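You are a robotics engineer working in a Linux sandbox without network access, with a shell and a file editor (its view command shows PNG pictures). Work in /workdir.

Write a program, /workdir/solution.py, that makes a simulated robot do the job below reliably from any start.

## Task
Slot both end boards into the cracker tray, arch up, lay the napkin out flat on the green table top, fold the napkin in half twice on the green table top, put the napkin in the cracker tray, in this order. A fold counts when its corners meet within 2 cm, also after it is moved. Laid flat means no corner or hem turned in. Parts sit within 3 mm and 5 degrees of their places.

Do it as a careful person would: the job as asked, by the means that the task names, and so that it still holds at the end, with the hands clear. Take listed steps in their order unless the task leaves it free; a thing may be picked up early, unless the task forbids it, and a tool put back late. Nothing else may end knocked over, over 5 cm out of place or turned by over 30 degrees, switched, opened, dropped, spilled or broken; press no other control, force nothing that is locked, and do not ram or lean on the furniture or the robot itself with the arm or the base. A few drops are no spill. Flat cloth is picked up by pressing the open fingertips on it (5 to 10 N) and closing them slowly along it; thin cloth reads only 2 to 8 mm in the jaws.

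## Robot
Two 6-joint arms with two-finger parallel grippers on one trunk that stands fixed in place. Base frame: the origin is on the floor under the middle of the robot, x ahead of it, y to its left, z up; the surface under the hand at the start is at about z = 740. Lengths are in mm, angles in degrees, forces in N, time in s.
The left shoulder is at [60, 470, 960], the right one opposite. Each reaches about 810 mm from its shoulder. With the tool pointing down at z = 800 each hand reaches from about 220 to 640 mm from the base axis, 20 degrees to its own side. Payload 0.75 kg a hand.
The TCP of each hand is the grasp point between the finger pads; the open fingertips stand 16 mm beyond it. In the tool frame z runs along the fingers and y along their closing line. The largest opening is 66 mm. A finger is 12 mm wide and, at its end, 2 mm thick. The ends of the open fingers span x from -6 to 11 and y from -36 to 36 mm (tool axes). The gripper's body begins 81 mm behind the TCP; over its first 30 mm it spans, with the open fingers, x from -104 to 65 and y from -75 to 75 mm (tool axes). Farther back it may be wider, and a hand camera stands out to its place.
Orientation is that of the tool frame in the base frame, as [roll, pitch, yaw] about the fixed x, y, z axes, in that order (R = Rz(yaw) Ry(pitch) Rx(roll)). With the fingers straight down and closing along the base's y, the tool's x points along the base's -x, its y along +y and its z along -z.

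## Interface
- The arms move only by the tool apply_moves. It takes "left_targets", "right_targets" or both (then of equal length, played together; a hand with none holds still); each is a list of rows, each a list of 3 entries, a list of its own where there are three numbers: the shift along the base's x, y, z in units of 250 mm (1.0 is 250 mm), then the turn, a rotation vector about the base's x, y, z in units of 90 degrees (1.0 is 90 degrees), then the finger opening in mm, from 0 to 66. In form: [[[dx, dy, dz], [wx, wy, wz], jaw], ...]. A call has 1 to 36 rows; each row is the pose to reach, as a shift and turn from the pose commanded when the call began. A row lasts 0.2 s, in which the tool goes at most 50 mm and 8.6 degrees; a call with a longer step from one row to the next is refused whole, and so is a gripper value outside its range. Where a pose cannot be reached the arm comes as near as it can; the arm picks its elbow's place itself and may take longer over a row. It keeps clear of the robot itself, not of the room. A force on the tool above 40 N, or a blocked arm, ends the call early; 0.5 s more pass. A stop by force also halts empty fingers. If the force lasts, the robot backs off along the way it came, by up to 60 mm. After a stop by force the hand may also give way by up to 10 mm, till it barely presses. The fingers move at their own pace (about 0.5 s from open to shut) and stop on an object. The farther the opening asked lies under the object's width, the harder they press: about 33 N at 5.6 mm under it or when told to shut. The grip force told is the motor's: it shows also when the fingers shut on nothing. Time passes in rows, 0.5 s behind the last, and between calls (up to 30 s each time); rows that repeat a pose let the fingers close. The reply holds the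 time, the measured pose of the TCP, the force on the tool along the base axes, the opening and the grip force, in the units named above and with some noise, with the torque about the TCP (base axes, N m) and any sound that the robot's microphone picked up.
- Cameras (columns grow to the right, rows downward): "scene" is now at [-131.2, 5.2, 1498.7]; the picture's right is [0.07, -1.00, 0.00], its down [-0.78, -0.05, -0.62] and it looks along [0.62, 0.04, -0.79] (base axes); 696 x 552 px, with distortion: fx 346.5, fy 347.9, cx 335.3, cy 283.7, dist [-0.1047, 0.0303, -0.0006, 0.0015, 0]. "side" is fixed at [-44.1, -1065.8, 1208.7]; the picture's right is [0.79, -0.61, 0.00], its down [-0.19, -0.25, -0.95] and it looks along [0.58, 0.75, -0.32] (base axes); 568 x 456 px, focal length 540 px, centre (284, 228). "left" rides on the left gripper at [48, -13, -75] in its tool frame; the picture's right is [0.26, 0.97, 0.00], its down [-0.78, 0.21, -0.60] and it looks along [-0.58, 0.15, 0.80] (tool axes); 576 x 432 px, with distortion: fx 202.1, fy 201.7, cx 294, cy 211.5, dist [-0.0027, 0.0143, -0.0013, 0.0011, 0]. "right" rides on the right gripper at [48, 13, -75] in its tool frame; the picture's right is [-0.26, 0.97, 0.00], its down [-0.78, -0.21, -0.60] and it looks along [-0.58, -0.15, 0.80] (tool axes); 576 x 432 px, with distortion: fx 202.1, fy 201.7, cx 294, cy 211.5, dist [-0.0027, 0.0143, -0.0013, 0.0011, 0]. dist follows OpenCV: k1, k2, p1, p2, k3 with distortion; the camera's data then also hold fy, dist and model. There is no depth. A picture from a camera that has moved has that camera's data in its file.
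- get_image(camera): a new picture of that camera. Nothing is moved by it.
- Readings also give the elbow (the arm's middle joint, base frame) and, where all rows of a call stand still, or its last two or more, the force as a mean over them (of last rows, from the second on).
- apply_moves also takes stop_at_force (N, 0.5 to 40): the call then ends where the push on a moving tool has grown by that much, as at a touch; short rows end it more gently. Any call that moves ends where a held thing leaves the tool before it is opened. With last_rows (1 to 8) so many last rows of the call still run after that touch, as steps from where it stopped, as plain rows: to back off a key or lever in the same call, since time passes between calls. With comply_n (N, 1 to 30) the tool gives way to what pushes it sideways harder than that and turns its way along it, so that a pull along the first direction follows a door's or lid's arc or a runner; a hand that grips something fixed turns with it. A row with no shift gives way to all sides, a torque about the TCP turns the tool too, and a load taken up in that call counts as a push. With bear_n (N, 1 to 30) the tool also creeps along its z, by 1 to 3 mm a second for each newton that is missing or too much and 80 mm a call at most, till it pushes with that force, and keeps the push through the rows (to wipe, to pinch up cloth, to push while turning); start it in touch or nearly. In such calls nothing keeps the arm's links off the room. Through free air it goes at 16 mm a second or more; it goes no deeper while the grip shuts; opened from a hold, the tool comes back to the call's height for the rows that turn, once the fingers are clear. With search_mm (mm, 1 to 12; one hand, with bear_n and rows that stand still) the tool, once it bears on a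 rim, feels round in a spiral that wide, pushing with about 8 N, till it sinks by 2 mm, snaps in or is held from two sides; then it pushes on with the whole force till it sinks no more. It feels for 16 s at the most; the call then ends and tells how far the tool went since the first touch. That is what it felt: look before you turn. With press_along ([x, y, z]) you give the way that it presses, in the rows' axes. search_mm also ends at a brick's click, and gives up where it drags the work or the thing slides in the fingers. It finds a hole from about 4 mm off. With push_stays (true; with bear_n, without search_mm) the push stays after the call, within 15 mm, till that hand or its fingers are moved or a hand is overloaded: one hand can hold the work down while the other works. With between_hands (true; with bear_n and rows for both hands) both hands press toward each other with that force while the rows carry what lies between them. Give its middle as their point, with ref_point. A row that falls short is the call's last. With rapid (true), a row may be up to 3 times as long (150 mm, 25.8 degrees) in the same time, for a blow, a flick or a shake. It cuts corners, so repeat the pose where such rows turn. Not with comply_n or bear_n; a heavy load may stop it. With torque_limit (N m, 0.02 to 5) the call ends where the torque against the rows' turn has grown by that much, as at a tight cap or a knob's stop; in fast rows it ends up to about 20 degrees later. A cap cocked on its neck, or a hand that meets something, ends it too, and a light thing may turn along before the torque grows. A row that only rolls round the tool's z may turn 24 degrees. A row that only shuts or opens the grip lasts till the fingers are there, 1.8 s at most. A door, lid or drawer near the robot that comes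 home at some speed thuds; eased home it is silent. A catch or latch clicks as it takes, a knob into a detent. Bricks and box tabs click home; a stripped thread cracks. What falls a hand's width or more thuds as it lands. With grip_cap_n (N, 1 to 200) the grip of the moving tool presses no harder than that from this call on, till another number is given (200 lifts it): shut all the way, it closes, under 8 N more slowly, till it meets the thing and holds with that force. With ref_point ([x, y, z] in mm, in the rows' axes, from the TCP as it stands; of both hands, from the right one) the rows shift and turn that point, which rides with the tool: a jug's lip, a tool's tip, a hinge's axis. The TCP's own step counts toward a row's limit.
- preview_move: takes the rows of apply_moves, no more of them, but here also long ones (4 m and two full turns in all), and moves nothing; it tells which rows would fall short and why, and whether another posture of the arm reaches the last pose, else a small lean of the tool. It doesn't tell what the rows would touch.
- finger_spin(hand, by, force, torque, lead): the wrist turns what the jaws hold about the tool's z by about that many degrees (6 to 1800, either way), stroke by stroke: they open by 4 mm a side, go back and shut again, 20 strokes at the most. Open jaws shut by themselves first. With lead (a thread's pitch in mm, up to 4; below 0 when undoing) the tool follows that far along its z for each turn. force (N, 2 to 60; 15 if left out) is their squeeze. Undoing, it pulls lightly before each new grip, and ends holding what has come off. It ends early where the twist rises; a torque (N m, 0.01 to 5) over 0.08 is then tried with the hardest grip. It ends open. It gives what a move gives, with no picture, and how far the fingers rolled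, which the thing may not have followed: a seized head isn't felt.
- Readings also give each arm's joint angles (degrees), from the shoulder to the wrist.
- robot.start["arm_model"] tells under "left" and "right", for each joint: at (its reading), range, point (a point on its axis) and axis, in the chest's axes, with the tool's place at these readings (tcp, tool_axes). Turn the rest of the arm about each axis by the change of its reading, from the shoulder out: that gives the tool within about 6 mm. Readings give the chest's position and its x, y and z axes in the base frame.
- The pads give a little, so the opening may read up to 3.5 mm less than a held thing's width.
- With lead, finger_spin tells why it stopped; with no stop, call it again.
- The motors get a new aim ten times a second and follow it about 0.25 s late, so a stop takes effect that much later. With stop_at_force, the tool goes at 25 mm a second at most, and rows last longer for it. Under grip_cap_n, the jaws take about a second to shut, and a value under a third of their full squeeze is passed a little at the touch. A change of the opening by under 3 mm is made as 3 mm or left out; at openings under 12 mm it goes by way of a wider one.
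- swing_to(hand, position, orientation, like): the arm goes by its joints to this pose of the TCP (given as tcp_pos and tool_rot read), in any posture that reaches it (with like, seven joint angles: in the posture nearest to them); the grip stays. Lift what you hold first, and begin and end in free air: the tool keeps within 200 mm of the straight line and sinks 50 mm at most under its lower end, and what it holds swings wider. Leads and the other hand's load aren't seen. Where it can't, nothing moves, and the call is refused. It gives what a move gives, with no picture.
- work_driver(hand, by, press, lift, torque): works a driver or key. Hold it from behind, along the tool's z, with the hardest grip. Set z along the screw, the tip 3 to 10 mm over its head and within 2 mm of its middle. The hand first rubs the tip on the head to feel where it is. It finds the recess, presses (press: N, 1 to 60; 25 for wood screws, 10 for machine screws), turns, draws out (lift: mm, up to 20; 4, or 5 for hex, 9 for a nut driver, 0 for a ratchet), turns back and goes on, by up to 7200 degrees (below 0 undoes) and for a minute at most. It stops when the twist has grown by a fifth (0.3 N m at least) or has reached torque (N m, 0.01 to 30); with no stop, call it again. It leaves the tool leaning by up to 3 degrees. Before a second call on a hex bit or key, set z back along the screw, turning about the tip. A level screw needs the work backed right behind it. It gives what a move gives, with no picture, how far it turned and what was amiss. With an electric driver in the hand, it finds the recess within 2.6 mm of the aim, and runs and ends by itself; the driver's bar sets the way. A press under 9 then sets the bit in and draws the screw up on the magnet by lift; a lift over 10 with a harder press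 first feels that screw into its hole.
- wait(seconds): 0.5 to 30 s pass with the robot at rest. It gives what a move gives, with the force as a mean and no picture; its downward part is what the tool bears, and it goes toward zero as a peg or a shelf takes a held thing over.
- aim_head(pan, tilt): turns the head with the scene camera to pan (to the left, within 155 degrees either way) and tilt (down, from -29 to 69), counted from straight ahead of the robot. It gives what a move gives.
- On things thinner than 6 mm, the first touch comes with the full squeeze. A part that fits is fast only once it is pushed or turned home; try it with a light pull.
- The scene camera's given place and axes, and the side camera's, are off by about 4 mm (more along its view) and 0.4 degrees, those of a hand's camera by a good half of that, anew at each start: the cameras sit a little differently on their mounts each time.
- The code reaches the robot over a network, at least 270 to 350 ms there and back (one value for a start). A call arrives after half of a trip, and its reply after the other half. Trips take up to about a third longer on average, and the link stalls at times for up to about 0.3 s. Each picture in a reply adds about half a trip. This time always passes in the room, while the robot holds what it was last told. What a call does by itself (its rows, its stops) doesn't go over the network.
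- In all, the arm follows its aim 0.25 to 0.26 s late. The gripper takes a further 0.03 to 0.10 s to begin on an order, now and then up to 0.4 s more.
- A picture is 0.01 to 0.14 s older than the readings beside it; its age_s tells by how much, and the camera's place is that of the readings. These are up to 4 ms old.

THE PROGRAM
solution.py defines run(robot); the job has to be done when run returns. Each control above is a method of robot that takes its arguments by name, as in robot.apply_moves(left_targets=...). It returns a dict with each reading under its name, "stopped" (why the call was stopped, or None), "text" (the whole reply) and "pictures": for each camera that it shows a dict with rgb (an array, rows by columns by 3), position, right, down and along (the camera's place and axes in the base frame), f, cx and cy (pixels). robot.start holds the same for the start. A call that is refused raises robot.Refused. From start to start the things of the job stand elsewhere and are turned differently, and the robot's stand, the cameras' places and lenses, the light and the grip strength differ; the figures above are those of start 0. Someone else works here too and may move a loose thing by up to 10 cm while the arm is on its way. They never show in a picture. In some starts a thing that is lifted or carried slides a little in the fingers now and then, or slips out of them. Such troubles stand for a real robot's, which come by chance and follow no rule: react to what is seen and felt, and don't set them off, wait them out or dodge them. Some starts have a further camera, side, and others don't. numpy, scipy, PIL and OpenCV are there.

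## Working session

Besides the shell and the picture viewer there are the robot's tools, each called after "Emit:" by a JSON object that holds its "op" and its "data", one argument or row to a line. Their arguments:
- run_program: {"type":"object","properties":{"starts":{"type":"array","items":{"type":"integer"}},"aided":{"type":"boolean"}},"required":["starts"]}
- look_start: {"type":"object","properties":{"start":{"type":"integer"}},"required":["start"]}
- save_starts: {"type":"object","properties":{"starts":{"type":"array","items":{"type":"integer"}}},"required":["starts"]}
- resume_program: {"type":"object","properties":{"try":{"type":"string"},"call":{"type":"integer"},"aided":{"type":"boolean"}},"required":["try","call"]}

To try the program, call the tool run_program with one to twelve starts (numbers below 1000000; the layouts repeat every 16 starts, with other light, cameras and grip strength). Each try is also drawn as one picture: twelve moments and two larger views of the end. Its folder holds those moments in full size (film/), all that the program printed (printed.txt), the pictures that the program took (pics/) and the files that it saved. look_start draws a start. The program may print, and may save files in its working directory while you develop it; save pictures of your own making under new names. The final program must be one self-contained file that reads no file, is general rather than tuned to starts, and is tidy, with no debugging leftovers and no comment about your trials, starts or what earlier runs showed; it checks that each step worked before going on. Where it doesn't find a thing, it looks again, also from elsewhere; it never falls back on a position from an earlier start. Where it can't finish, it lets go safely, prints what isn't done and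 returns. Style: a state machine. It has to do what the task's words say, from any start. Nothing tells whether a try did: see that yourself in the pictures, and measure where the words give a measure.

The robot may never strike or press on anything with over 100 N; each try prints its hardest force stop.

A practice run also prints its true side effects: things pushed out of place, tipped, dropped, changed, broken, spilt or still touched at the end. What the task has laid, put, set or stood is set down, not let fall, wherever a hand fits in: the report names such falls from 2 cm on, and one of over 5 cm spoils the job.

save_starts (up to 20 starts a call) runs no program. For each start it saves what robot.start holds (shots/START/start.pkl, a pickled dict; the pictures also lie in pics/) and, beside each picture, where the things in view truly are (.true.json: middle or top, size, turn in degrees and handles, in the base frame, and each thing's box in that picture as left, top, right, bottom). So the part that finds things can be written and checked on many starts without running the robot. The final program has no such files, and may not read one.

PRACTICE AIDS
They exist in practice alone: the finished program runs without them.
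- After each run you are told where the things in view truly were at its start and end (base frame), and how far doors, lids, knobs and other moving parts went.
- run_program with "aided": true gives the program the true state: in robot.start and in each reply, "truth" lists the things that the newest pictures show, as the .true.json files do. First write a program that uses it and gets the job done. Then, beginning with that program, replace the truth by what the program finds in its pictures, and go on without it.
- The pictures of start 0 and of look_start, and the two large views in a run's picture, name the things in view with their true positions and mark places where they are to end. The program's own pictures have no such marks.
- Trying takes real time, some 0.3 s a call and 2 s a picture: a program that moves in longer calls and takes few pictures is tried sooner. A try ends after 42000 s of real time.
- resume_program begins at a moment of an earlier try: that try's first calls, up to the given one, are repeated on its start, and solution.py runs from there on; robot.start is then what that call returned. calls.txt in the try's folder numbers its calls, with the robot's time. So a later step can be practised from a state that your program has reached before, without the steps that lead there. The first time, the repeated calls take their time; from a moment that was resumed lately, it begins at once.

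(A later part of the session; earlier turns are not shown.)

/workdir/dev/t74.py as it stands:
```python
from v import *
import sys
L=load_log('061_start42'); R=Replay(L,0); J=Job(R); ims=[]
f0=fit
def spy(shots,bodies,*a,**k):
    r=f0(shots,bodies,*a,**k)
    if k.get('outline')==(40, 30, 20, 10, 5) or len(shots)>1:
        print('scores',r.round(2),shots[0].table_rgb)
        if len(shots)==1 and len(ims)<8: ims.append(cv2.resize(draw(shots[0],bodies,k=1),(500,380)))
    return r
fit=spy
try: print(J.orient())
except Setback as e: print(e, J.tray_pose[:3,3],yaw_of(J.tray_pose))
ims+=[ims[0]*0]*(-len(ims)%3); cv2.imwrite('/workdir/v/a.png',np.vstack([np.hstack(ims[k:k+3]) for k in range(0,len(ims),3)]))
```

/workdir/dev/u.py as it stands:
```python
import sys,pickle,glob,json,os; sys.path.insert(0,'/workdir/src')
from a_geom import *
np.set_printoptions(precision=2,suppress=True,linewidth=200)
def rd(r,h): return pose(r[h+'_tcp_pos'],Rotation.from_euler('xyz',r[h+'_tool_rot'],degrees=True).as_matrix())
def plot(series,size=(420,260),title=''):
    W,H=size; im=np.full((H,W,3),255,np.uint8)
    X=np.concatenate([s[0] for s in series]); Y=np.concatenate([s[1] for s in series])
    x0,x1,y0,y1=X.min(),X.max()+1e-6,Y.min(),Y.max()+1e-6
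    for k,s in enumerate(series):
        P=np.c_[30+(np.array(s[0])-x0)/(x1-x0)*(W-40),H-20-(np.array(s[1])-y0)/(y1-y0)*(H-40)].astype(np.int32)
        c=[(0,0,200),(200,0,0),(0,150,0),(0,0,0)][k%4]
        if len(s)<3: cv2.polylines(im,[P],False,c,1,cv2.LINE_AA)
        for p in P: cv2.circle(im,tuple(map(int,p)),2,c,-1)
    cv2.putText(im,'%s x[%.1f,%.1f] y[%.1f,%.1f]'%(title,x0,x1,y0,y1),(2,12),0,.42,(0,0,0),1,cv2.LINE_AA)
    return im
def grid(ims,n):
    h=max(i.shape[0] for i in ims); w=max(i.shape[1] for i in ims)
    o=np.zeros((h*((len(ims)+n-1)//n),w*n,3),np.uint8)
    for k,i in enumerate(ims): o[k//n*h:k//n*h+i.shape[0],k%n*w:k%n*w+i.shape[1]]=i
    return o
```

```bash
cd /workdir; cat src/g_cloth.py src/i_hands.py
```

```text
# ---------------------------------------------------------------- the napkin as the scene camera shows it

SIDE, CHECK_PERIOD = 340.0, 29.8
RIGHT_HEM, FAR_HEM, LEFT_HEM, NEAR_HEM = range(4)


class Cloth:
    """The napkin's outline on the table, the four straight sides that fit it best, and the run of its checks."""

    def __init__(self, table):
        self.chart = table.chart
        self.outline = self.find_outline(table)
        mask = np.zeros(table.cloth.shape, np.uint8)
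        mask = cv2.fillPoly(mask, [np.round(self.chart.cells(self.outline)[:, ::-1] * 16).astype(np.int32)], 1, shift=4) > 0
        self.points = self.chart.place(np.argwhere(mask))
        self.share = cv2.contourArea(self.outline[:, :2].astype(np.float32)) / SIDE ** 2
        self.middle = self.points.mean(axis=0)
        self.depth = self.chart.cell * (depth_in(mask) - np.where(mask, 1, 0))
        self.hull = np.sort(spatial.ConvexHull(self.outline[:, :2]).vertices)
        self.grain = self.find_grain(table.yellow, mask)
        self.corners, self.ragged = self.fit_sides()
        sides = np.roll(self.corners, -1, axis=0) - self.corners
        self.lengths = np.linalg.norm(sides, axis=1)
        self.normals = np.array([unit(sides[k - 1] - sides[k - 3]) for k in range(4)])
        self.blunt = spatial.distance.cdist(self.corners, self.outline).min(axis=1)
        self.peaks = self.outline[(self.outline @ (self.corners - np.roll(self.corners, 2, axis=0)).T).argmax(axis=0)]
        self.skew = np.linalg.norm(self.corners[0] - self.corners[2]) - np.linalg.norm(self.corners[1] - self.corners[3])

    def find_outline(self, table):
        """Points round the cloth, counter-clockwise, where the picture's red falls off most steeply."""
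        contour = max(cv2.findContours(table.cloth.astype(np.uint8), cv2.RETR_LIST, cv2.CHAIN_APPROX_NONE)[0], key=len)
        contour = contour[:, 0, ::-1].copy()
        rough = self.chart.place(contour if cv2.contourArea(contour, oriented=True) > 0 else contour[::-1])
        rough = ndimage.gaussian_filter1d(rough, 1.0, axis=0, mode="wrap")
        outward = np.cross(ndimage.gaussian_filter1d(rough, 2.0, axis=0, order=1, mode="wrap"), UP)
        outward /= np.linalg.norm(outward, axis=1, keepdims=True) + 1e-9
        steps = np.arange(-8.0, 4.1)
        red = self.chart.value(table.red, (rough[:, None] + steps[:, None] * outward[:, None]).reshape(-1, 3))
        fall = np.maximum(-np.diff(red.reshape(len(rough), -1), axis=1), 0) ** 2 + 1e-5
        fall = ndimage.gaussian_filter1d(fall, 1.0, axis=0, mode="wrap")
        return rough + outward * (fall @ (steps[1:] - 0.5) / fall.sum(axis=1))[:, None]

    def find_grain(self, yellow, mask):
        """Per cell a complex number: its angle is four times the checks' bearing, its size (to 1) how plain they are."""
        window = ndimage.find_objects(mask.astype(np.uint8))[0]
        inside, x, y = grown(mask, -1)[window], self.chart.x[window], self.chart.y[window]

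        def mean(image):
            return cv2.GaussianBlur((image * inside).astype(np.float32), (0, 0), 17 / self.chart.cell)

        weight = mean(1.0) + 1e-3
        signal, grain = yellow[window] - mean(yellow[window]) / weight, np.zeros(mask.shape, complex)
        for angle in range(0, 180, 10):
            phase = 2 * math.pi / CHECK_PERIOD * (x * heading(angle)[0] + y * heading(angle)[1])
            power = mean(signal * np.cos(phase)) ** 2 + mean(signal * np.sin(phase)) ** 2
            grain[window] += power * np.exp(4j * math.radians(angle))
        grain[window] /= weight * mean(signal ** 2) + 1e-6
        return grain

    def fit_sides(self):
        """Corners (counter-clockwise from near right), and how far the outline strays from the side after each."""
        yaw = wrap(cv2.minAreaRect(self.outline[self.hull, :2].astype(np.float32))[2], 90)
        normals = np.array([heading(yaw - 90 + 90 * k) for k in range(4)])
        behind = (self.outline @ normals.T).max(axis=0) - self.outline @ normals.T
        lines, ragged = [], []
        for k, normal in enumerate(normals):
            along = np.cross(UP, normal)
            points = self.outline[behind.argmin(axis=1) == k]
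            if len(points) < 8:
                points = self.outline[np.argsort(behind[:, k])[:8]]
            u, v = points @ along, points @ normal
            slope, level = 0.0, np.percentile(v, 70)
            for scale in (12, 6, 3, 2):
                slope, level = np.polyfit(u, v, 1, w=1 / (1 + ((v - slope * u - level) / scale) ** 2))
            slope = np.clip(slope, -0.6, 0.6)
            lines.append(np.r_[(normal - slope * along)[:2], level])
            ragged.append(np.percentile(np.abs(v - slope * u - level), 97))
        lines = np.array(lines)
        corners = [np.linalg.solve(lines[[k - 1, k], :2], lines[[k - 1, k], 2]) for k in range(4)]
        return np.c_[corners, np.full(4, TABLE_Z)], np.array(ragged)

    @property
    def nearly_open(self):
        return self.share > 0.8 and self.lengths.min() > 260 and self.blunt.max() < 45

    @property
    def tuck(self):
        """How much of the napkin's length is missing at the near hem, on the worse side."""
        return max(SIDE + 6 - self.lengths[0] + self.blunt[0], SIDE + 6 - self.lengths[2] + self.blunt[3])

    def worst_hem(self, suspect):
        """The hem that seems most turned in. Missing length is put down to the hem on the suspect side, or else the near one."""
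        bent, short = np.maximum(self.blunt - 4, 0), np.maximum(SIDE + 3 - self.lengths, 0)
        need = bent + np.roll(bent, -1) + np.maximum(self.ragged - 5, 0) + 0.5 * np.maximum(np.roll(short, 1), np.roll(short, -1))
        return np.argmax((need + 0.5) * np.where(self.normals @ suspect > 0.7, 1.6, 1) * [0.8, 0.7, 0.8, 1])

    @property
    def flaws(self):
        """How far the napkin is from lying flat and square; under 1 it does."""
        return max((SIDE + 6 - self.lengths.min()) / 10, self.blunt.max() / 7, self.ragged.max() / 10, abs(self.skew) / 14,
                   (1.03 - self.share) / 0.04)

    @property
    def folded(self):
        """Whether the outline is that of the napkin folded twice, with no layer standing out."""
        return (np.abs(self.lengths - SIDE / 2 - 2).max() < 19 and self.ragged.max() < 14 and self.blunt.max() < 24
                and abs(self.skew) < 28)

    def corner_toward(self, direction):
        """The corner that points this way most nearly, and the direction in which it does."""
        k = np.argmax(self.corners @ direction)
        return self.corners[k], unit(self.corners[k] - self.corners[k - 2])

    def tips(self):
        """Indices of the outline's points at which its convex hull turns."""
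        kept = self.hull
        while len(kept) > 3:
            before, here, after = (self.outline[np.roll(kept, step)] for step in (1, 0, -1))
            areas = np.cross(here - before, after - here)[:, 2]
            if np.min(areas / np.linalg.norm(after - before, axis=1)) > 6:
                break
            kept = np.delete(kept, np.argmin(areas / np.linalg.norm(after - before, axis=1)))
        return kept

    def edges(self, leading):
        """(cost, start, end) of stretches of the outline, counter-clockwise; the more like a whole hem, the cheaper."""
        found = []
        for i, j in itertools.permutations(self.tips(), 2):
            a, b = self.outline[i], self.outline[j]
            length, along = np.linalg.norm(b - a), unit(b - a)
            outward = np.cross(along, UP)
            off = (np.roll(self.outline, -i, axis=0)[:(j - i) % len(self.outline) + 1] - a) @ outward
            if not 140 < length < 420 or off.max() > 50:
                continue
            strip = a + np.linspace(0.1, 0.9, 12)[:, None] * (b - a) - 16 * outward
            turned = (self.grain * np.exp(-4j * math.radians(bearing(along)))).real
            beyond = np.mean(np.abs((self.points[::7] - (a + b) / 2) @ along) > length / 2 + 10)
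            found.append((abs(length - SIDE) / (20 if self.nearly_open else 45) + np.mean(np.maximum(off, -0.6 * off)) / 5 + 6 * beyond
                          + 2.5 * (1 - min(self.chart.value(turned, strip).mean(), 1)) + 2 * max(outward @ leading, 0), a, b))
        return sorted(found, key=lambda edge: edge[0])

    def spot(self, target, along, gap, margin):
        """The point nearest the target at which both open fingertips stand this far inside the outline."""
        steps = np.arange(-90, 91, 2.0)
        points = (target + np.stack(np.meshgrid(steps, steps, [0.0]), axis=-1)).reshape(-1, 3)
        depth = [self.chart.value(self.depth, points + part * gap / 2 * heading(along)) for part in (-1, 0, 1)]
        points = points[np.min(depth, axis=0) >= margin]
        return points[np.linalg.norm(points - target, axis=1).argmin()] if len(points) else None


def find_hem(shot, point, outward):
    """(normal, distance from the origin) of the cloth's outermost edge near a point on its level; or None."""
    u, v = np.meshgrid(np.arange(-26, 27, 2.0), np.arange(-24, 24.1, 0.5), indexing="ij")
    along = np.cross(UP, outward)
    pixels = shot.pixels((point + u[..., None] * along + v[..., None] * outward).reshape(-1, 3)).reshape(*u.shape, 2)
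    cloth = np.clip((shot.sample(shot.red, pixels) - 0.04) / 0.09, 0, 1)
    seen = shot.clear(pixels) & (shot.sample(shot.light, pixels) > 0.2)
    step = ndimage.correlate1d(cloth, np.array([1, 1, 1, 0, -1, -1, -1]) / 3, axis=1)
    step = np.where(ndimage.minimum_filter1d(seen, 7, axis=1), step, 0)
    rows = np.flatnonzero(step.max(axis=1) > 0.45)
    if len(rows) < 8:
        return None
    u, v = u[rows, 0], v[0, step[rows].argmax(axis=1)]
    slope, level = 0.0, np.median(v)
    for scale in (4.0, 2.0, 1.5):
        slope, level = np.polyfit(u, v, 1, w=1 / (1 + ((v - slope * u - level) / scale) ** 2))
    normal = outward - np.clip(slope, -0.2, 0.2) * along
    return normal, normal @ point + level


def find_corner(shot, corner, outward):
    """Where the two hems meet in a close view of a corner that is expected here and points this way; or None."""
    normals = [rot_z(side) @ outward for side in (45, -45)]
    for _ in range(2):
        hems = [find_hem(shot, corner - 34 * other, normal) for normal, other in (normals, normals[::-1])]
        if None in hems:
            return None
        corner = np.r_[np.linalg.solve([normal[:2] for normal, _ in hems], [level for _, level in hems]), corner[2]]
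    return corner


# ---------------------------------------------------------------- handling cloth

PINCH_FORCE, THINNEST_CLOTH, THICKEST_CLOTH, HEM_DIP = 12.0, 1.0, 16.0, 5.0


def holds_cloth(arm):
    return arm.jaw == 0 and THINNEST_CLOTH < arm.gap <= THICKEST_CLOTH


class Hands:
    """What the fingers do with cloth."""

    def __init__(self, rig):
        self.rig = rig

    def approach(self, poses, jaw):
        self.hover(poses, jaw)
        self.lower(poses)

    def hover(self, poses, jaw):
        """Takes the hands over these poses: together, or one by one where they get in each other's way."""
        goals = {arm: shifted(T, UP * 45) for arm, T in poses.items()}
        try:
            self.rig.travel(goals, jaw=jaw, height=860)
        except Setback:
            self.rig.park(*goals)
            for arm, T in goals.items():
                self.rig.travel({arm: T}, jaw=jaw, height=860)

    def lower(self, poses):
        self.rig.move({arm: shifted(T, UP * (arm.floor + 12)) for arm, T in poses.items()}, speed=120)
        self.rig.move({arm: shifted(T, UP * (arm.floor + 3)) for arm, T in poses.items()}, speed=50)

    def feel_floor(self, arms):
        """Notes the height at which the fingertips read when they bear on the table."""
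        for arm in arms:
            edge = apply(arm.pose, box([-1.0, 9.4], [0.0], [TIP]))[:, 2].min() - TABLE_Z - 0.5
            arm.floor = float(np.clip(edge, -7.0, arm.floor + 4.0))

    def bear(self, rows, force, **options):
        """Bears on the table through rows of (pose, opening) for each arm."""
        return self.rig.play({arm: [(arm.joints(T), jaw) for T, jaw in steps] for arm, steps in rows.items()},
                             bear_n=force, press_along=DOWN, **options)

    @staticmethod
    def righted(arm, angle):
        """The arm's pose, tipped by as much of this angle as a row and the arm's reach allow."""
        poses = (tipped(arm.pose, part * np.clip(angle, -7, 7)) for part in (1.0, 0.7, 0.4))
        return next((T for T in poses if arm.slack(T) > 0), arm.pose)

    def pinch(self, arms, gap, force, creep=(0.0, 0.0, 0.0)):
        """Bears on the cloth with both open fingertips alike and shuts them; returns the arms that hold nothing."""
        self.bear({arm: [(arm.pose, gap)] * 3 for arm in arms}, force)
        level = {arm: self.righted(arm, -1.3 * tilt_of(arm.pose)) for arm in arms}
        self.bear({arm: [(T, gap)] * 3 + [(shifted(T, creep), 0.0)] for arm, T in level.items()}, force)
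        if any(arm.gap > THICKEST_CLOTH for arm in arms):
            self.bear({arm: [(arm.pose, 0.0)] for arm in arms}, force)
        self.feel_floor(arms)
        return [arm for arm in arms if not holds_cloth(arm)]

    def take(self, poses):
        """Pinches the cloth with these poses and lifts it a little; a hand that misses tries once more."""
        self.approach(poses, PINCH_GAP)
        empty = self.pinch(poses, PINCH_GAP, PINCH_FORCE)
        if empty:
            self.bear({arm: [(arm.pose, PINCH_GAP + 8)] for arm in empty}, 6)
            empty = self.pinch(empty, PINCH_GAP + 8, PINCH_FORCE + 4)
        if empty:
            self.unpinch(poses)
            raise Setback("the fingers did not get hold of the napkin")
        self.follow({arm: [shifted(arm.pose, UP * 18)] for arm in poses}, speed=80)

    def bite(self, poses, pinning, arm, corner, outward):
        """Sets the fingertips on the bare table on either side of a corner, shuts them on all its layers and lifts it a little.

        The other hand pins the napkin meanwhile, or the closing fingers would squeeze the corner out.
        """
        self.hover(poses, {pinning: STROKE_GAP, arm: WIDE_GAP})
        self.lower({pinning: poses[pinning]})
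        self.bear({pinning: [(pinning.pose, STROKE_GAP)] * 3}, 6, push_stays=True)
        T, corner = poses[arm], find_corner(self.rig.look(arm), corner + UP * (arm.floor + 2), outward)
        if corner is None:
            raise Setback("the napkin's corner is not where it was")
        aim = goal = corner - outward * BITE_DEPTH
        for attempt in range(4):
            if attempt:
                self.rig.move({arm: shifted(arm.pose, UP * 16)}, speed=50)
            T = shifted(T, (aim - tip_of(T)) * [1, 1, 0])
            self.lower({arm: T})
            self.rig.settle({arm: shifted(T, UP * (arm.floor + 3))}, 2.0, 1)
            self.bear({arm: [(arm.pose, WIDE_GAP)] * 3}, 6)
            miss = (arm.tip - goal) * [1, 1, 0]
            if abs(np.cross(miss, outward)[2]) - miss @ outward < 4.5 and miss @ outward < 5:
                break
            aim = aim - 0.6 * miss
        if self.pinch([arm], WIDE_GAP, PINCH_FORCE, -5 * outward):
            raise Setback("the fingers did not get hold of the napkin's corner")
        self.rise([pinning])
        self.rig.park(pinning)
        self.follow({arm: [shifted(arm.pose, UP * 22)]}, speed=80)

    def twist(self, arm, first, last):
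        """Turns the cloth on the table under both open fingertips."""
        self.approach({arm: first}, WIDE_GAP)
        self.bear({arm: [(arm.pose, WIDE_GAP)] * 3}, 4)
        self.bear({arm: [(self.righted(arm, -1.3 * tilt_of(arm.pose)), WIDE_GAP)] * 2}, 4)
        self.rig.move({arm: shifted(last, UP * (arm.pose[2, 3] - first[2, 3]))}, speed=80, hold=1, bear_n=4, press_along=DOWN)
        self.rise([arm])

    def follow(self, paths, first=0, last=None, **options):
        """Moves along a stretch of planned paths with the cloth in the fingers."""
        reply = self.rig.move({arm: path[first:last] for arm, path in paths.items()}, **options)
        if not all(map(holds_cloth, paths)):
            raise Setback("the napkin slipped from the fingers")
        if reply["stopped"] or any(apart(arm.pose, path[first:last][-1])[0] > 40 for arm, path in paths.items()):
            raise Setback("the hands fell short with the napkin")

    def lay_fold(self, paths):
        """Lifts cloth by its fold line, lets it come to rest and lays it down."""
        self.follow(paths, 0, -4, speed=130, hold=3)
        self.follow(paths, -4, None, speed=110)

    def lay_out(self, paths, travel):
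        """Lays down cloth that hangs from near its leading end, and draws that straight with the leading fingertips."""
        self.follow(paths, 0, -6, speed=130, hold=3)
        self.follow(paths, -6, -3, speed=110)
        self.follow(paths, -3, -1, speed=60)
        self.bear({arm: [(arm.pose, 0.0)] * 2 for arm in paths}, 4)
        rows = {}
        for arm, (*_, down, end) in paths.items():
            first = self.righted(arm, -HEM_DIP * np.sign(down[:3, 1] @ travel) - tilt_of(arm.pose))
            end = shifted(end, UP * (tip_of(first) - tip_of(end))[2])
            last = next((T for T in [tipped(end, tilt_of(first) - tilt_of(end))] if arm.slack(T) > 0), end)
            rows[arm] = [(first, 0.0)] + [(blend(first, last, part), DRAW_GAP) for part in (0, 0.25, 0.5, 0.75, 1, 1)]
        self.bear(rows, 4)
        self.rise(paths)

    def stretch(self, moving, holding):
        """Draws one hand away from the other until the cloth between them is taut."""
        pair = Pair({arm: arm.pose for arm in (moving, holding)})
        outward = pair.outward(moving)
        if pair.span < WHOLE_SPAN - 20:
            self.rig.move({moving: [shifted(moving.pose, outward * step) for step in (-8, 3)]}, speed=50, hold=1)
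            self.rig.move({moving: shifted(moving.pose, outward * (WHOLE_SPAN - pair.span))}, speed=25, stop_at_force=5)
        if not (holds_cloth(moving) and holds_cloth(holding)):
            raise Setback("the napkin slipped from the fingers")

    def rise(self, arms, sweep=(0.0, 0.0, 0.0)):
        if arms:
            self.rig.move({arm: [arm.nearest(shifted(arm.pose, sweep + UP * height)) for height in (6, 70)] for arm in arms},
                          speed=110)

    def release(self, arms, sweep=(0.0, 0.0, 0.0)):
        """Opens the fingers a little and draws them off the cloth."""
        if arms:
            self.rig.grip(arms, 16.0)
        self.rise(arms, sweep)

    def unpinch(self, arms):
        """Opens the fingers on the table, so that they smooth out what they had drawn up, and lifts them."""
        self.bear({arm: [(arm.pose, 0.0)] * 2 + [(arm.pose, PINCH_GAP)] for arm in arms}, 5)
        self.rise(arms)

    def draw(self, strokes):
        """Sets the fingertips on the cloth and slides it over the table along these paths."""
        self.approach({arm: path[0] for arm, path in strokes.items()}, STROKE_GAP)
        self.bear({arm: [(arm.pose, STROKE_GAP)] * 2 for arm in strokes}, 4)
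        self.rig.move({arm: [shifted(T, (arm.pose - path[0])[:3, 3]) for T in path[1:]] for arm, path in strokes.items()},
                      speed=100, hold=1, bear_n=4, press_along=DOWN)
        self.rise(strokes)
```

```bash
cd /workdir; cat src/h_plans.py
```

```text
# ---------------------------------------------------------------- plans for the napkin

CORNER_INSET, HEM_INSET, CREASE_AHEAD, BITE_DEPTH, PIN_INSET = 15.0, 13.0, 15.0, 21.0, 32.0
WHOLE_HANG, HALF_HANG, WHOLE_SPAN = 290.0, 155.0, 298.0
DRAW_GAP, HEM_DRAW, HEM_LEAD = 36.0, 40.0, 35.0
HALF_DIAGONAL = SIDE / 4 * math.sqrt(2)

# The second fold: degrees that the swung half has yet to go, and degrees by which it stands up from the table.
SWING = ((165, 13), (150, 14), (135, 14), (120, 14), (105, 16), (90, 20), (75, 26), (60, 33), (45, 40), (30, 40),
         (20, 40), (7, 40), (5, 26), (2, 13), (0, 4))


class Lay:
    """A way to lay down cloth that hangs from the hands: they come down while they draw it along the table."""

    def __init__(self, end, line, way, run):
        self.end, self.line, self.way, self.run = np.array([end[0], end[1], TABLE_Z]), line, way, run
        self.across, self.travel = heading(line), heading(line + 90 * way)

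    def rectangle(self, width, length):
        """Points round the patch of table that reaches back from the hands' last place."""
        u, v = np.meshgrid(np.linspace(-length, 0, 13), np.linspace(-width / 2, width / 2, 13))
        rim = (np.abs(v) == width / 2) | (u == 0) | (u == -length)
        return self.end + u[rim, None] * self.travel + v[rim, None] * self.across

    def descent(self, length, low):
        """Marks (way still to go, height) for the point between the hands, from hanging free to this low one."""
        first, second = np.array([[self.run, length + 12], [self.run - 45, length - 18]])
        return [first, second, (second + low) / 2, low]

    def fold_course(self):
        return self.places(self.descent(HALF_HANG, (max(self.run - 1.3 * HALF_HANG - 30, 12), 15)) + [(0, 6)])

    def hem_course(self):
        """For cloth held near its leading end: the hands set it down short of its place and then draw it on."""
        short = HEM_LEAD + HEM_DRAW
        return self.places(self.descent(WHOLE_HANG, (short - 4, 20)) + [(short, 3), (HEM_LEAD, 3)])

    def places(self, marks):
        return [self.end - back * self.travel + UP * height for back, height in marks]


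class Pair:
    """Two hands that hold cloth between them, and how each is turned to the line from right to left."""

    def __init__(self, poses, ease=2.0):
        self.poses, self.ease = poses, ease
        left, right = (tip_of(T) for _, T in sorted(poses.items(), key=lambda item: item[0].name))
        self.middle, self.line, self.span = (left + right) / 2, bearing(left - right), np.linalg.norm((left - right)[:2])

    def station(self, middle, line=None):
        swing = 0.0 if line is None else wrap(line - self.line)
        half = heading(self.line + swing) * (self.span - self.ease) / 2
        return {arm: (middle + (half if arm.name == "left" else -half) + UP * arm.floor, tool_yaw(T) + swing)
                for arm, T in self.poses.items()}

    def outward(self, arm):
        return heading(self.line) * (1 if arm.name == "left" else -1)


def strain(lay, span, height, lead=0.0):
    """A cost that grows as the hands get toward the end of their reach in a lay."""
    cost = 0.0
    for middle, easy in ((lay.end - lead * lay.travel, 640), (lay.end - lay.run * lay.travel, 770 - 0.15 * height)):
        for name, sign in (("left", 0.5), ("right", -0.5)):
            cost += (max(math.dist((middle + sign * span * lay.across)[:2], SHOULDER[name][:2]) - easy, 0) / 35) ** 2
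    return cost


def lays(table, width, length, lines, ways, runs, overhang):
    """(cost, lay) of the lays that leave cloth of this size on the free table; overhang is the mm that cost 1."""
    ends = np.stack(np.meshgrid(np.arange(230, 700, 10.0), np.arange(-130, 300, 12.0), [0.0]), axis=-1).reshape(-1, 1, 3)
    front = max(table.near, NEAREST_TOUCH - 12)
    for line, way in itertools.product(lines, ways):
        shape = Lay((0, 0), line, way, 0)
        near, over = table.crowding(ends + shape.rectangle(width, length), 12, front + 8)
        costs = near / 6 + over / overhang + table.crowding(ends + shape.rectangle(width, 1), 0, front + 20)[1]
        swept = [table.crowding(ends + shape.rectangle(width, run), 4, PLATFORM_X + 22) for run in runs]
        swept = np.array([(near + over) / 10 + (max(runs) - run) / 35 for (near, over), run in zip(swept, runs)])
        costs = costs + swept.min(axis=0)
        for k in np.flatnonzero(costs < costs.min() + 6):
            yield costs[k], Lay(ends[k, 0], line, way, runs[swept[:, k].argmin()])


def lay_paths(table, pair, lay, course, lift=True, twist=0.0):
    """Paths that take held cloth to the start of a lay's course and along it, or None."""
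    top = np.array([pair.middle[0], pair.middle[1], course[0][2]])
    stations = [pair.station(pair.middle + UP * 30), pair.station(top)] if lift else []
    stations.append(pair.station((top + course[0]) / 2 + UP * 15, pair.line + wrap(lay.line - pair.line) / 2))
    return table.carry(pair.poses, stations + [pair.station(place, lay.line) for place in course], twist)


def best_lay(ranked, paths_of):
    """The best (lay, paths) of the first few (cost, lay) that are unlike each other, or None."""
    plans, tried = [], []
    for cost, lay in sorted(ranked, key=lambda item: item[0]):
        if len(tried) >= 30 or plans and (len(tried) >= 8 or min(plan[0] for plan in plans) < cost + 0.6):
            break
        if any(np.linalg.norm(lay.end - other.end) + 100 * np.linalg.norm(lay.travel - other.travel) < 22 for other in tried):
            continue
        tried.append(lay)
        paths = paths_of(lay)
        if paths:
            plans.append((cost + 0.7 * sum(askew(path[-1]) for path in paths.values()), lay, paths))
    return min(plans, key=lambda plan: plan[0])[1:] if plans else None


def free_middle(table):
    """The middle of the place where the napkin has most room to lie open within both arms' reach."""
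    def cost(item):
        return item[0] + (np.linalg.norm(item[1].end - [400 + SIDE / 2, 50, TABLE_Z]) / 50) ** 2

    lay = min(lays(table, SIDE + 20, SIDE, [90], [-1], [SIDE], 6), key=cost)[1]
    return lay.end - SIDE / 2 * lay.travel


def openings(table, home, way, span):
    """(cost, lay) of the lays that spread the whole napkin, toward the robot (way 1) or away from it."""
    return [(cost + (np.linalg.norm(lay.end - SIDE / 2 * lay.travel - home) / 45) ** 2
             + ((lay.line - 90) / 25) ** 2 + strain(lay, span, WHOLE_HANG, HEM_LEAD), lay)
            for cost, lay in lays(table, SIDE + 10, SIDE, (70, 80, 90, 100, 110), [way], (360, 385, 410), 8)]


def hem_first(table, paths, travel):
    """The paths of a hem course with the fingers pointing ahead while they come down, so that the hem lands ahead."""
    def pointing(arm, T):
        ahead = math.degrees(math.asin(T[:3, 2] @ travel))
        turned = (about_tips(T, np.cross(travel, UP) * max(lean - ahead, 0)) for lean in (26, 18, 10))
        return next((P for P in turned if arm.slack(P) > 3 and table.admits(P, 2)), T)

    return {arm: path[:-3] + [pointing(arm, T) for T in path[-3:-1]] + path[-2:] for arm, path in paths.items()}


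def plan_opening(table, pair, home, way):
    """(lay, paths) that lay hanging cloth out open, in this way if it can be."""
    for way in (way, -way):
        plan = best_lay(openings(table, home, way, pair.span),
                        lambda lay: lay_paths(table, pair, lay, lay.hem_course(), lift=False, twist=36))
        if plan:
            return plan[0], hem_first(table, plan[1], plan[0].travel)
    raise Setback("there is no room to lay the napkin out")


def plan_lift(table, pair, home):
    """Paths that lift held cloth off the table, with the hands side by side over its free middle; or None."""
    top = np.array([min(home[0], 420), min(home[1], 90), TABLE_Z + SIDE + 30])
    swing = wrap(90 - pair.line)
    return table.carry(pair.poses, [pair.station(pair.middle + UP * 30)] + [
        pair.station(pair.middle + (top - pair.middle) * [part ** 2, part ** 2, part], pair.line + swing * part ** 2)
        for part in (0.45, 0.75, 1.0)])


def plan_setting_down(table, holding, home):
    """Paths that lift held cloth clear of the tray and trail it down onto the table's free middle."""
    middle = np.mean([arm.tip for arm in holding], axis=0)
    top = np.array([middle[0], middle[1], max(middle[2], TABLE_Z + 300)])
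    ways = [np.array([1.0, 0, 0]), np.array([0, -1.0, 0])][::1 if middle[1] > home[1] - 160 else -1]
    for way, reach in itertools.product(ways, (1.0, 0.5, 0.0)):
        places = [home + way * ahead * reach + UP * height for ahead, height in ((90, top[2] - TABLE_Z), (-10, 150), (-110, 10))]
        paths = table.carry({arm: arm.pose for arm in holding}, [
            {arm: (arm.tip + place - middle, tool_yaw(arm.pose)) for arm in holding} for place in [top] + places])
        if paths:
            return paths
    return {arm: arm.nearest(shifted(arm.pose, UP * (TABLE_Z + LOW_THINGS + 10 - middle[2]))) for arm in holding}


def edge_grasps(table, cloth, arms, a, b, margin):
    """(cost, poses) to pinch the cloth at both ends of a stretch of its outline, for either order of the hands."""
    ends, found = [], []
    for tip, along in ((a, unit(b - a)), (b, unit(a - b))):
        spots = [(cloth.spot(tip, bearing(along) + 90 + skew, PINCH_GAP, margin), skew) for skew in (0, -15, 15, -30, 30, -50, 50)]
        ends.append((tip, along, [(spot, skew) for spot, skew in spots if spot is not None]))
    for order in (ends, ends[::-1]):
        if order[0][1][1] < 0.3:
            found.append(best_together({arm: [
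                (0.5 * cost + (abs(skew) / 25) ** 1.5 + max(np.linalg.norm(spot - tip) - 44, 0) / 15, T) for spot, skew in spots
                for cost, T in table.stances(arm, spot, bearing(along) + 90 + skew)]
                for arm, (tip, along, spots) in zip(arms, order)}, PINCH_GAP))
    return [grasp for grasp in found if grasp and Pair(grasp[1]).span > 110]


def plan_hang(table, cloth, arms, home, leading, margin):
    """(poses, way to lay) for the best edge to lift the napkin by; or None."""
    lay_cost = {way: min(cost for cost, _ in openings(table, home, way, WHOLE_SPAN)) for way in (1, -1)}
    plans = []
    for cost, a, b in cloth.edges(leading)[:8]:
        if plans and cost > min(plan[0] for plan in plans) - 0.3:
            break
        for effort, poses in edge_grasps(table, cloth, arms, a, b, margin):
            pair = Pair(poses)
            way = 1 if np.cross(b - a, UP) @ heading(pair.line + 90) > 0 else -1
            if plan_lift(table, pair, home):
                plans.append((cost + 0.4 * effort + 0.15 * (lay_cost[way] - min(lay_cost.values())) + 0.7 * (way < 0), poses, way))
    return min(plans, key=lambda plan: plan[0])[1:] if plans else None


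def plan_drag(table, cloth, arms, goal):
    """{arm: path} for a stroke that slides the napkin toward a goal by its foremost part; or None."""
    shift, options = goal - cloth.middle, []
    inner = cloth.points[table.chart.value(cloth.depth, cloth.points) > 16]
    for arm, ahead in itertools.product(arms, (200, 50, 0) if len(inner) else ()):
        start = inner[np.linalg.norm(inner - cloth.middle - ahead * unit(shift), axis=1).argmin()]
        for part in (1.0, 0.8, 0.6):
            found = table.strokes(arm, np.linspace(start, start + part * shift, 3))
            options += [(cost + 10 * (1 - part) + (200 - ahead) / 150, {arm: path}) for cost, path in found]
            if found:
                break
    return min(options, key=lambda option: option[0])[1] if options else None


def resting_place(table, arms, home):
    """The corners of the best place for the open napkin: all on the free table, and handy for folding."""
    places = []
    for dx, dy, yaw in itertools.product(range(-8, 41, 8), range(-48, 49, 12), (0, -6, 6)):
        corners = home + [dx, dy, 0] + (SIDE / 2 + 3) * np.array([[-1, -1, 0], [1, -1, 0], [1, 1, 0], [-1, 1, 0]]) @ rot_z(yaw).T
        near, over = table.crowding(np.linspace(corners, np.roll(corners, -1, axis=0), 12).reshape(-1, 3), 14, table.near + 26)
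        reach = max(math.dist(corners[:2, :2].mean(axis=0), SHOULDER["right"][:2]) - 560, 0)
        places.append((near / 3 + (over / 9) ** 2 + reach / 15 + (dx / 40) ** 2 + (dy / 50) ** 2 + abs(yaw) / 5, corners))
    places = [(cost, fold_grasp(table, arms, (corners[[0, 2]] + corners[[1, 3]]) / 2 + [8, 0, 0]), corners)
              for cost, corners in sorted(places, key=lambda place: place[0])[:20]]
    return min(places, key=lambda place: place[0] + (0.3 * place[1][0] if place[1] else 10))[2]


def pair_strokes(table, arms, courses, spin=0.0):
    """Paths for the left and the right fingertips through a series of pairs of points; or None."""
    choice = best_together({arm: table.strokes(arm, courses[:, k], spin) for k, arm in enumerate(arms)}, STROKE_GAP)
    return choice and choice[1]


def plan_quarter_turn(table, cloth, arms, rest, way):
    """Strokes that turn the open napkin onto its resting place, counter-clockwise (way 1) or clockwise; or None."""
    start, end, parts = cloth.corners.mean(axis=0), rest.mean(axis=0), np.linspace(0, 1, 7)
    spin = 90 * way + wrap(bearing(rest[1] - rest[0]) - bearing(cloth.normals[FAR_HEM]))

    def courses(points, bulge):
        return np.array([start + part * (end - start) + np.multiply(bulge, math.sin(math.pi * part))
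                         + (points - start) @ rot_z(part * spin).T for part in parts])

    options = []
    for bulge in itertools.product(range(-80, 21, 20), range(-20, 101, 20), [0]):
        near, over = table.crowding(courses(cloth.outline[::4], bulge)[1:-1].reshape(-1, 3), 10, table.near)
        options.append((near + (over / 45) ** 2 + np.linalg.norm(bulge) / 50, bulge))
    for (cost, bulge), part in itertools.product(sorted(options)[:8], (0.8, 0.68, 0.56, 0.44)):
        grips = start + part * (cloth.corners[[2, 0] if way > 0 else [3, 1]] - start)
        strokes = cost < 22 and pair_strokes(table, arms, courses(grips, bulge), spin)
        if strokes:
            return strokes
    return None


def plan_shove(table, cloth, arms, rest):
    """Strokes that stretch the napkin sideways and push it toward the robot until its near part hangs over the edge; or None."""
    far = table.edge + SIDE - np.clip(2 * cloth.tuck + 30, 80, 110)
    sides = np.array([unit(cloth.corners[3] - cloth.corners[2]), unit(cloth.corners[0] - cloth.corners[1])])
    for back, inset in itertools.product((0, 25, 50), (42, 60)):
        x = max(NEAREST_TOUCH + 4, table.edge + 22, table.near + 8) + back
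        starts = cloth.corners[[2, 1]] + (far - x) * sides + np.outer([inset, -inset], cloth.normals[RIGHT_HEM])
        ends = [[x, rest[:, 1].mean() + side * (SIDE / 2 + 5 - inset), TABLE_Z] for side in (1, -1)]
        strokes = pair_strokes(table, arms, np.linspace(starts, ends, 3))
        if strokes:
            return strokes
    return None


def plan_draw_back(table, cloth, arms, rest):
    """Strokes that draw the napkin to its resting place, as near its far corners as the hands reach; or None."""
    options = {arm: [] for arm in arms}
    for (arm, k, side), back, inward in itertools.product(zip(arms, (2, 1), (1, -1)), range(0, 201, 40), (0, 50, 100)):
        start = cloth.spot(cloth.peaks[k] - [back, side * inward, 0], 0, 0, 16)
        if start is not None and len(options[arm]) < 40:
            course = np.linspace(start, start + rest[k] - cloth.corners[k] + [0, 2 * side, 0], 3)
            options[arm] += [(cost + (back + inward) / 20, path) for cost, path in table.strokes(arm, course)]
    choice = best_together(options, STROKE_GAP)
    return choice and choice[1]


def fold_grasp(table, arms, ends):
    """The best (cost, poses) to pinch a line across the napkin near both ends, with wrist roll to spare in the left hand."""
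    left_end, right_end = sorted(ends, key=lambda end: -end[1])
    inward, options = unit(right_end - left_end), {}
    for arm, end, sign in zip(arms, (left_end, right_end), (1, -1)):
        options[arm] = [(cost + (skew / 15) ** 2, T) for skew in (0, -12, 12, -24, 24, -36, 36) for cost, T in table.stances(
            arm, end + sign * inward * (HEM_INSET + PINCH_GAP / 2 * math.sin(math.radians(abs(skew)))), bearing(inward) + 90 + skew)
            if sign < 0 or T[:3, 0] @ inward > 0]
    return best_together(options, PINCH_GAP)


def swing_path(table, arm, T, other_end, travel):
    """The path, or None, on which a hand swings its end of a crease round by way of the hems onto the other end.

    The half that goes along turns over on its diagonal. It is kept up toward the end, or it would drag the lying half.
    """
    centre = np.r_[((tip_of(T) + other_end) / 2 + CREASE_AHEAD * travel)[:2], TABLE_Z]
    home = (other_end - centre) * [1, 1, 0]
    sweep = wrap(bearing(home) - bearing(tip_of(T) - centre))
    lever = unit(travel + unit((other_end - tip_of(T)) * [1, 1, 0]))
    stations = []
    for to_go, raised in SWING:
        part, (cosine, sine, _) = 1 - to_go / 180, heading(raised)
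        spoke = home * (1 - 0.02 * min(1, 4 * math.sin(math.pi * part))) + (home @ lever) * (lever * (cosine - 1) + UP * sine)
        stations.append({arm: (centre + rot_z(sweep * (part - 1)) @ spoke + UP * arm.floor,
                               tool_yaw(T) + 180 * np.sign(sweep) * part)})
    return table.carry({arm: T}, stations)


def tray_distance(tray, points):
    """How far points lie from the tray's outline."""
    return np.linalg.norm(np.maximum(np.abs(apply(inverse(tray), points)[..., :2]) - [125, 128], 0), axis=-1)


def plan_fold(table, arms, corners, tray):
    """(grasp poses, lay, paths) that halve the napkin with the hems far, where the left hand can halve it again."""
    left, right = arms
    middles = (corners + np.roll(corners, -1, axis=0)) / 2

    def handiness(lay):
        near_end = lay.end - lay.across * pair.span / 2
        centre = lay.end - lay.across * SIDE / 4 - lay.travel * (SIDE / 4 - CREASE_AHEAD)
        corner = np.array([max(centre[0], table.near + HALF_DIAGONAL + 10), centre[1] - HALF_DIAGONAL, TABLE_Z])
        gap = tray_distance(tray, corner) - 55
        return (max(gap / 70, -gap / 12) ** 2 + ((corner[0] - centre[0]) / 30) ** 2 + ((lay.line - 90) / 15) ** 2
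                + (max(math.dist(near_end[:2], SHOULDER["left"][:2]) - 570, 0) / 14) ** 2
                + (max(math.dist(corner[:2], SHOULDER["right"][:2]) - 560, 0) / 40) ** 2
                + (wrap(lay.line - pair.line) / 50) ** 2 + strain(lay, pair.span, HALF_HANG))

    def paths_of(lay):
        paths = lay_paths(table, pair, lay, lay.fold_course())
        return paths and swing_path(table, left, paths[left][-1], tip_of(paths[right][-1]), lay.travel) and paths

    grasps = filter(None, (fold_grasp(table, arms, middles[[k, k + 2]]) for k in (0, 1)))
    for _, poses in sorted(grasps, key=lambda grasp: grasp[0] + abs(wrap(Pair(grasp[1]).line - 90)) / 20):
        pair = Pair(poses, ease=0.0)
        plan = best_lay([(cost + handiness(lay), lay) for cost, lay in lays(
            table, pair.span + 30, HALF_HANG + 8, (80, 90, 100), [1], (200, 225), 1)], paths_of)
        if plan:
            return (poses, *plan)
    return None


class Haul:
    """The way of the folded napkin, drawn by one corner, over the tray's left side and along a diagonal of its floor."""

    def __init__(self, tray, centre):
        self.frame = pose(tray[:3, 3], rot_z(wrap(yaw_of(tray), 90) - 90))
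        over_board = abs(self.frame[:3, 0] @ tray[:3, 1]) > 0.7
        self.rim = TRAY_FLOOR + BOARD_HEIGHT if over_board else WALL_TOP
        self.side = 1 if apply(inverse(self.frame), centre)[1] < 15 else -1
        self.direction = unit((self.place(-125, -52, 0) - centre) * [1, 1, 0])

    def place(self, inward, aside, height):
        return apply(self.frame, [inward, self.side * aside, height])

    def path(self, arm, T):
        """Poses from this one on, or None. The hand stays above the rim until little of the napkin is left outside."""
        marks = [(-125, -52, self.rim + 42, 0, 0), (-60, -50, self.rim + 58, 8, 0), (0, -18, self.rim / 3 + 88, 28, 0),
                 (46, 36, 72, 40, 4), (70, 68, 40, 45, 8), (76, 76, TRAY_FLOOR + 4, 45, 10)]
        ahead, about = yaw_of(self.frame), 180 * (T[:3, 0] @ self.direction < 0)
        poses = [tip_pose(self.place(inward, aside, height + arm.floor), ahead + about + self.side * yaw, lean, ahead + self.side * yaw)
                 for inward, aside, height, yaw, lean in marks]
        poses = [arm.nearest(P) for P in [shifted(blend(T, poses[0], 0.5), UP * 10)] + poses]
        return poses if min(map(arm.slack, poses)) > 0 and arm.follows([T] + poses) else None


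def plan_twist(table, arms, cloth, outward, tray):
    """(arm, first pose, last pose) for open fingertips that turn the folded napkin's open corner toward the tray; or None."""
    centre, places, found = cloth.corners.mean(axis=0), [], []
    for shift in itertools.product(range(-30, 31, 6), range(-30, 31, 6), [0]):
        direction = Haul(tray, centre + shift).direction
        corners = centre + shift + HALF_DIAGONAL * np.array([heading(bearing(direction) + 90 * k) for k in range(4)])
        gap = tray_distance(tray, corners[0]) - 50
        places.append((np.dot(table.crowding(corners, 8, table.near + 6), [0.2, 0.2]) + max(gap / 90, -gap / 8) ** 2
                       + (np.linalg.norm(shift) / 28) ** 2, np.array(shift), wrap(bearing(direction) - bearing(outward))))
    _, shift, angle = min(places, key=lambda place: place[0])
    for arm, yaw, lean in itertools.product(arms, range(0, 360, 15), (0, 10, 20)):
        first, last = (touch_pose(centre + part * shift, yaw + part * angle, lean, None, WIDE_GAP) for part in (0, 1))
        slack = min(table.bears(arm, blend(first, last, part), WIDE_GAP) for part in (0, 0.5, 1))
        if slack > 0 and abs(arm.joints(first)[5] - arm.joints(last)[5]) < abs(angle) + 30:
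            found.append((effort(arm, first, slack) + effort(arm, last, slack) + lean / 10, arm, first, last))
    return min(found, key=lambda option: option[0])[1:] if found else None


def plan_bite(table, arms, corner, outward, haul):
    """Poses for the right hand's open fingertips on either side of the napkin's corner and the left hand's on the opposite one."""
    left, right = arms
    stances = table.stances(right, corner - outward * BITE_DEPTH, bearing(outward) + 90, WIDE_GAP)
    bites = [(cost + 4 * (T[:3, 0] @ outward < 0), T) for cost, T in stances if haul.path(right, T)]
    pin = corner - outward * (2 * HALF_DIAGONAL - PIN_INSET)
    choice = best_together({left: [(cost, T) for cost, (T,) in table.strokes(left, [pin])], right: bites}, WIDE_GAP)
    return choice and choice[1]
```

```bash
cd /workdir/dev; cat v.py | head -60; sed -i 's/^fit=spy/import v; v.fit=spy/' t74.py; python3 t74.py
```

```text
from u import *
import re
for f in sorted(glob.glob('/workdir/src/[b-y]_*.py')): exec(compile(open(f).read(),f,'exec'))
def draw(shot,bodies,others=(),k=2,crop=None):
    im=cv2.resize(shot.rgb[:,:,::-1].astype(np.uint8),None,fx=k,fy=k,interpolation=cv2.INTER_CUBIC)
    for c in cv2.findContours(shot.hidden,cv2.RETR_LIST,cv2.CHAIN_APPROX_NONE)[0]: cv2.polylines(im,[c*k],True,(255,128,0),1)
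    A=[]
    for b in bodies:
        e=Edges(shot,b,list(bodies)+list(others))
        if not len(e.at): continue
        e.seek_edge(1.5); A.append(e.at)
        for p,w,m in zip(e.at,e.weight/e.density,e.misses()):
            cv2.circle(im,tuple(np.round(((p+.5)*k-.5)*16).astype(int)),14,(255,255,0) if w>.3 and abs(m)<.8 else (0,0,255),-1,cv2.LINE_AA,4)
    if crop and A:
        A=np.vstack(A); a=np.maximum((A.min(0)-crop)*k,0).astype(int); b=((A.max(0)+crop)*k).astype(int); im=im[a[1]:b[1],a[0]:b[0]]
    return im
class Fake:
    class Refused(Exception): pass
    def __init__(s,start): s.start=start
    def get_image(s,camera): return {'pictures':s.start['pictures']}
def start_rig(s): return Rig(Fake(pickle.load(open(f'/workdir/shots/{s}/start.pkl','rb'))))
def start_truth(s): return json.load(open(f'/workdir/shots/{s}/pics/000_scene.true.json'))['things']
def load_log(run):
    d=glob.glob(f'/workdir/runs/{run}*')[0] if not os.path.isdir(run) else run
    L=pickle.load(open(d+'/log.pkl','rb')); files=sorted(glob.glob(d+'/pics/*.png'))
    by={}
    for f in files: by.setdefault(os.path.basename(f)[:-4].split('_')[1],[]).append(f)
    for cam,fs in by.items():
        ents=[e[2]['pictures'][cam] for e in L if cam in (e[2].get('pictures') or {})]
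        for p,f in zip(ents[::-1],fs[::-1]): p['rgb']=cv2.imread(f)[:,:,::-1].copy(); p['file']=f
    return L
class Replay:
    class Refused(Exception): pass
    def __init__(s,L,at=0):
        s.L=L; s.k=at
        s.start=[e[2] for e in L[:at+1] if 'left_tcp_pos' in e[2]][-1]; s.truth=L[at][2].get('truth')
    def thing(s, name): return [t for t in s.truth or [] if t["name"] == name and "centre" in t]
    def __getattr__(s,name):
        def f(**k):
            s.k+=1; n,_,r,_=s.L[s.k]
            assert n==name,(s.k,n,name)
            if 'refused' in r: raise s.Refused(r['refused'])
            if r.get('truth'): s.truth=r['truth']
            return r
        return f
def restore(rig, path):
    d = pickle.load(open(path, "rb")); rig.head_error = d["head"]; rig.head_doubt=(1.0,0.12)
    for a in (rig.left, rig.right): a.offsets, a.mount, a.side, a.jaw = d["arms"][a.name]
    return d["extra"]
def shot_at(L,k,state=None,**kw):
    g=Rig(Replay(L,k-1))
    if state: restore(g,state)
    cam=L[k][1]['camera']
    return g,g.look(None if cam=='scene' else getattr(g,cam),**kw)
scores [[0.62]] [175.05 200.31 157.61]
scores [[0.83]] [150.78 178.69 155.07]
scores [[0.66]] [173.51 197.11 158.8 ]
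scores [[0.61]] [200.72 227.92 179.61]
scores [[0.34]] [157.4  186.35 162.52]
scores [[0.9]] [182.64 207.21 163.4 ]
scores [[0.76]] [134.7  160.62 138.05]
scores [[0.85]
 [0.36]
 [0.71]
 [0.62]
 [0.6 ]
 [0.67]
 [0.76]] [122.42 134.27 104.25]
the views of the tray do not agree [ 349.25 -331.71  740.  ] 86.23976441189579
```

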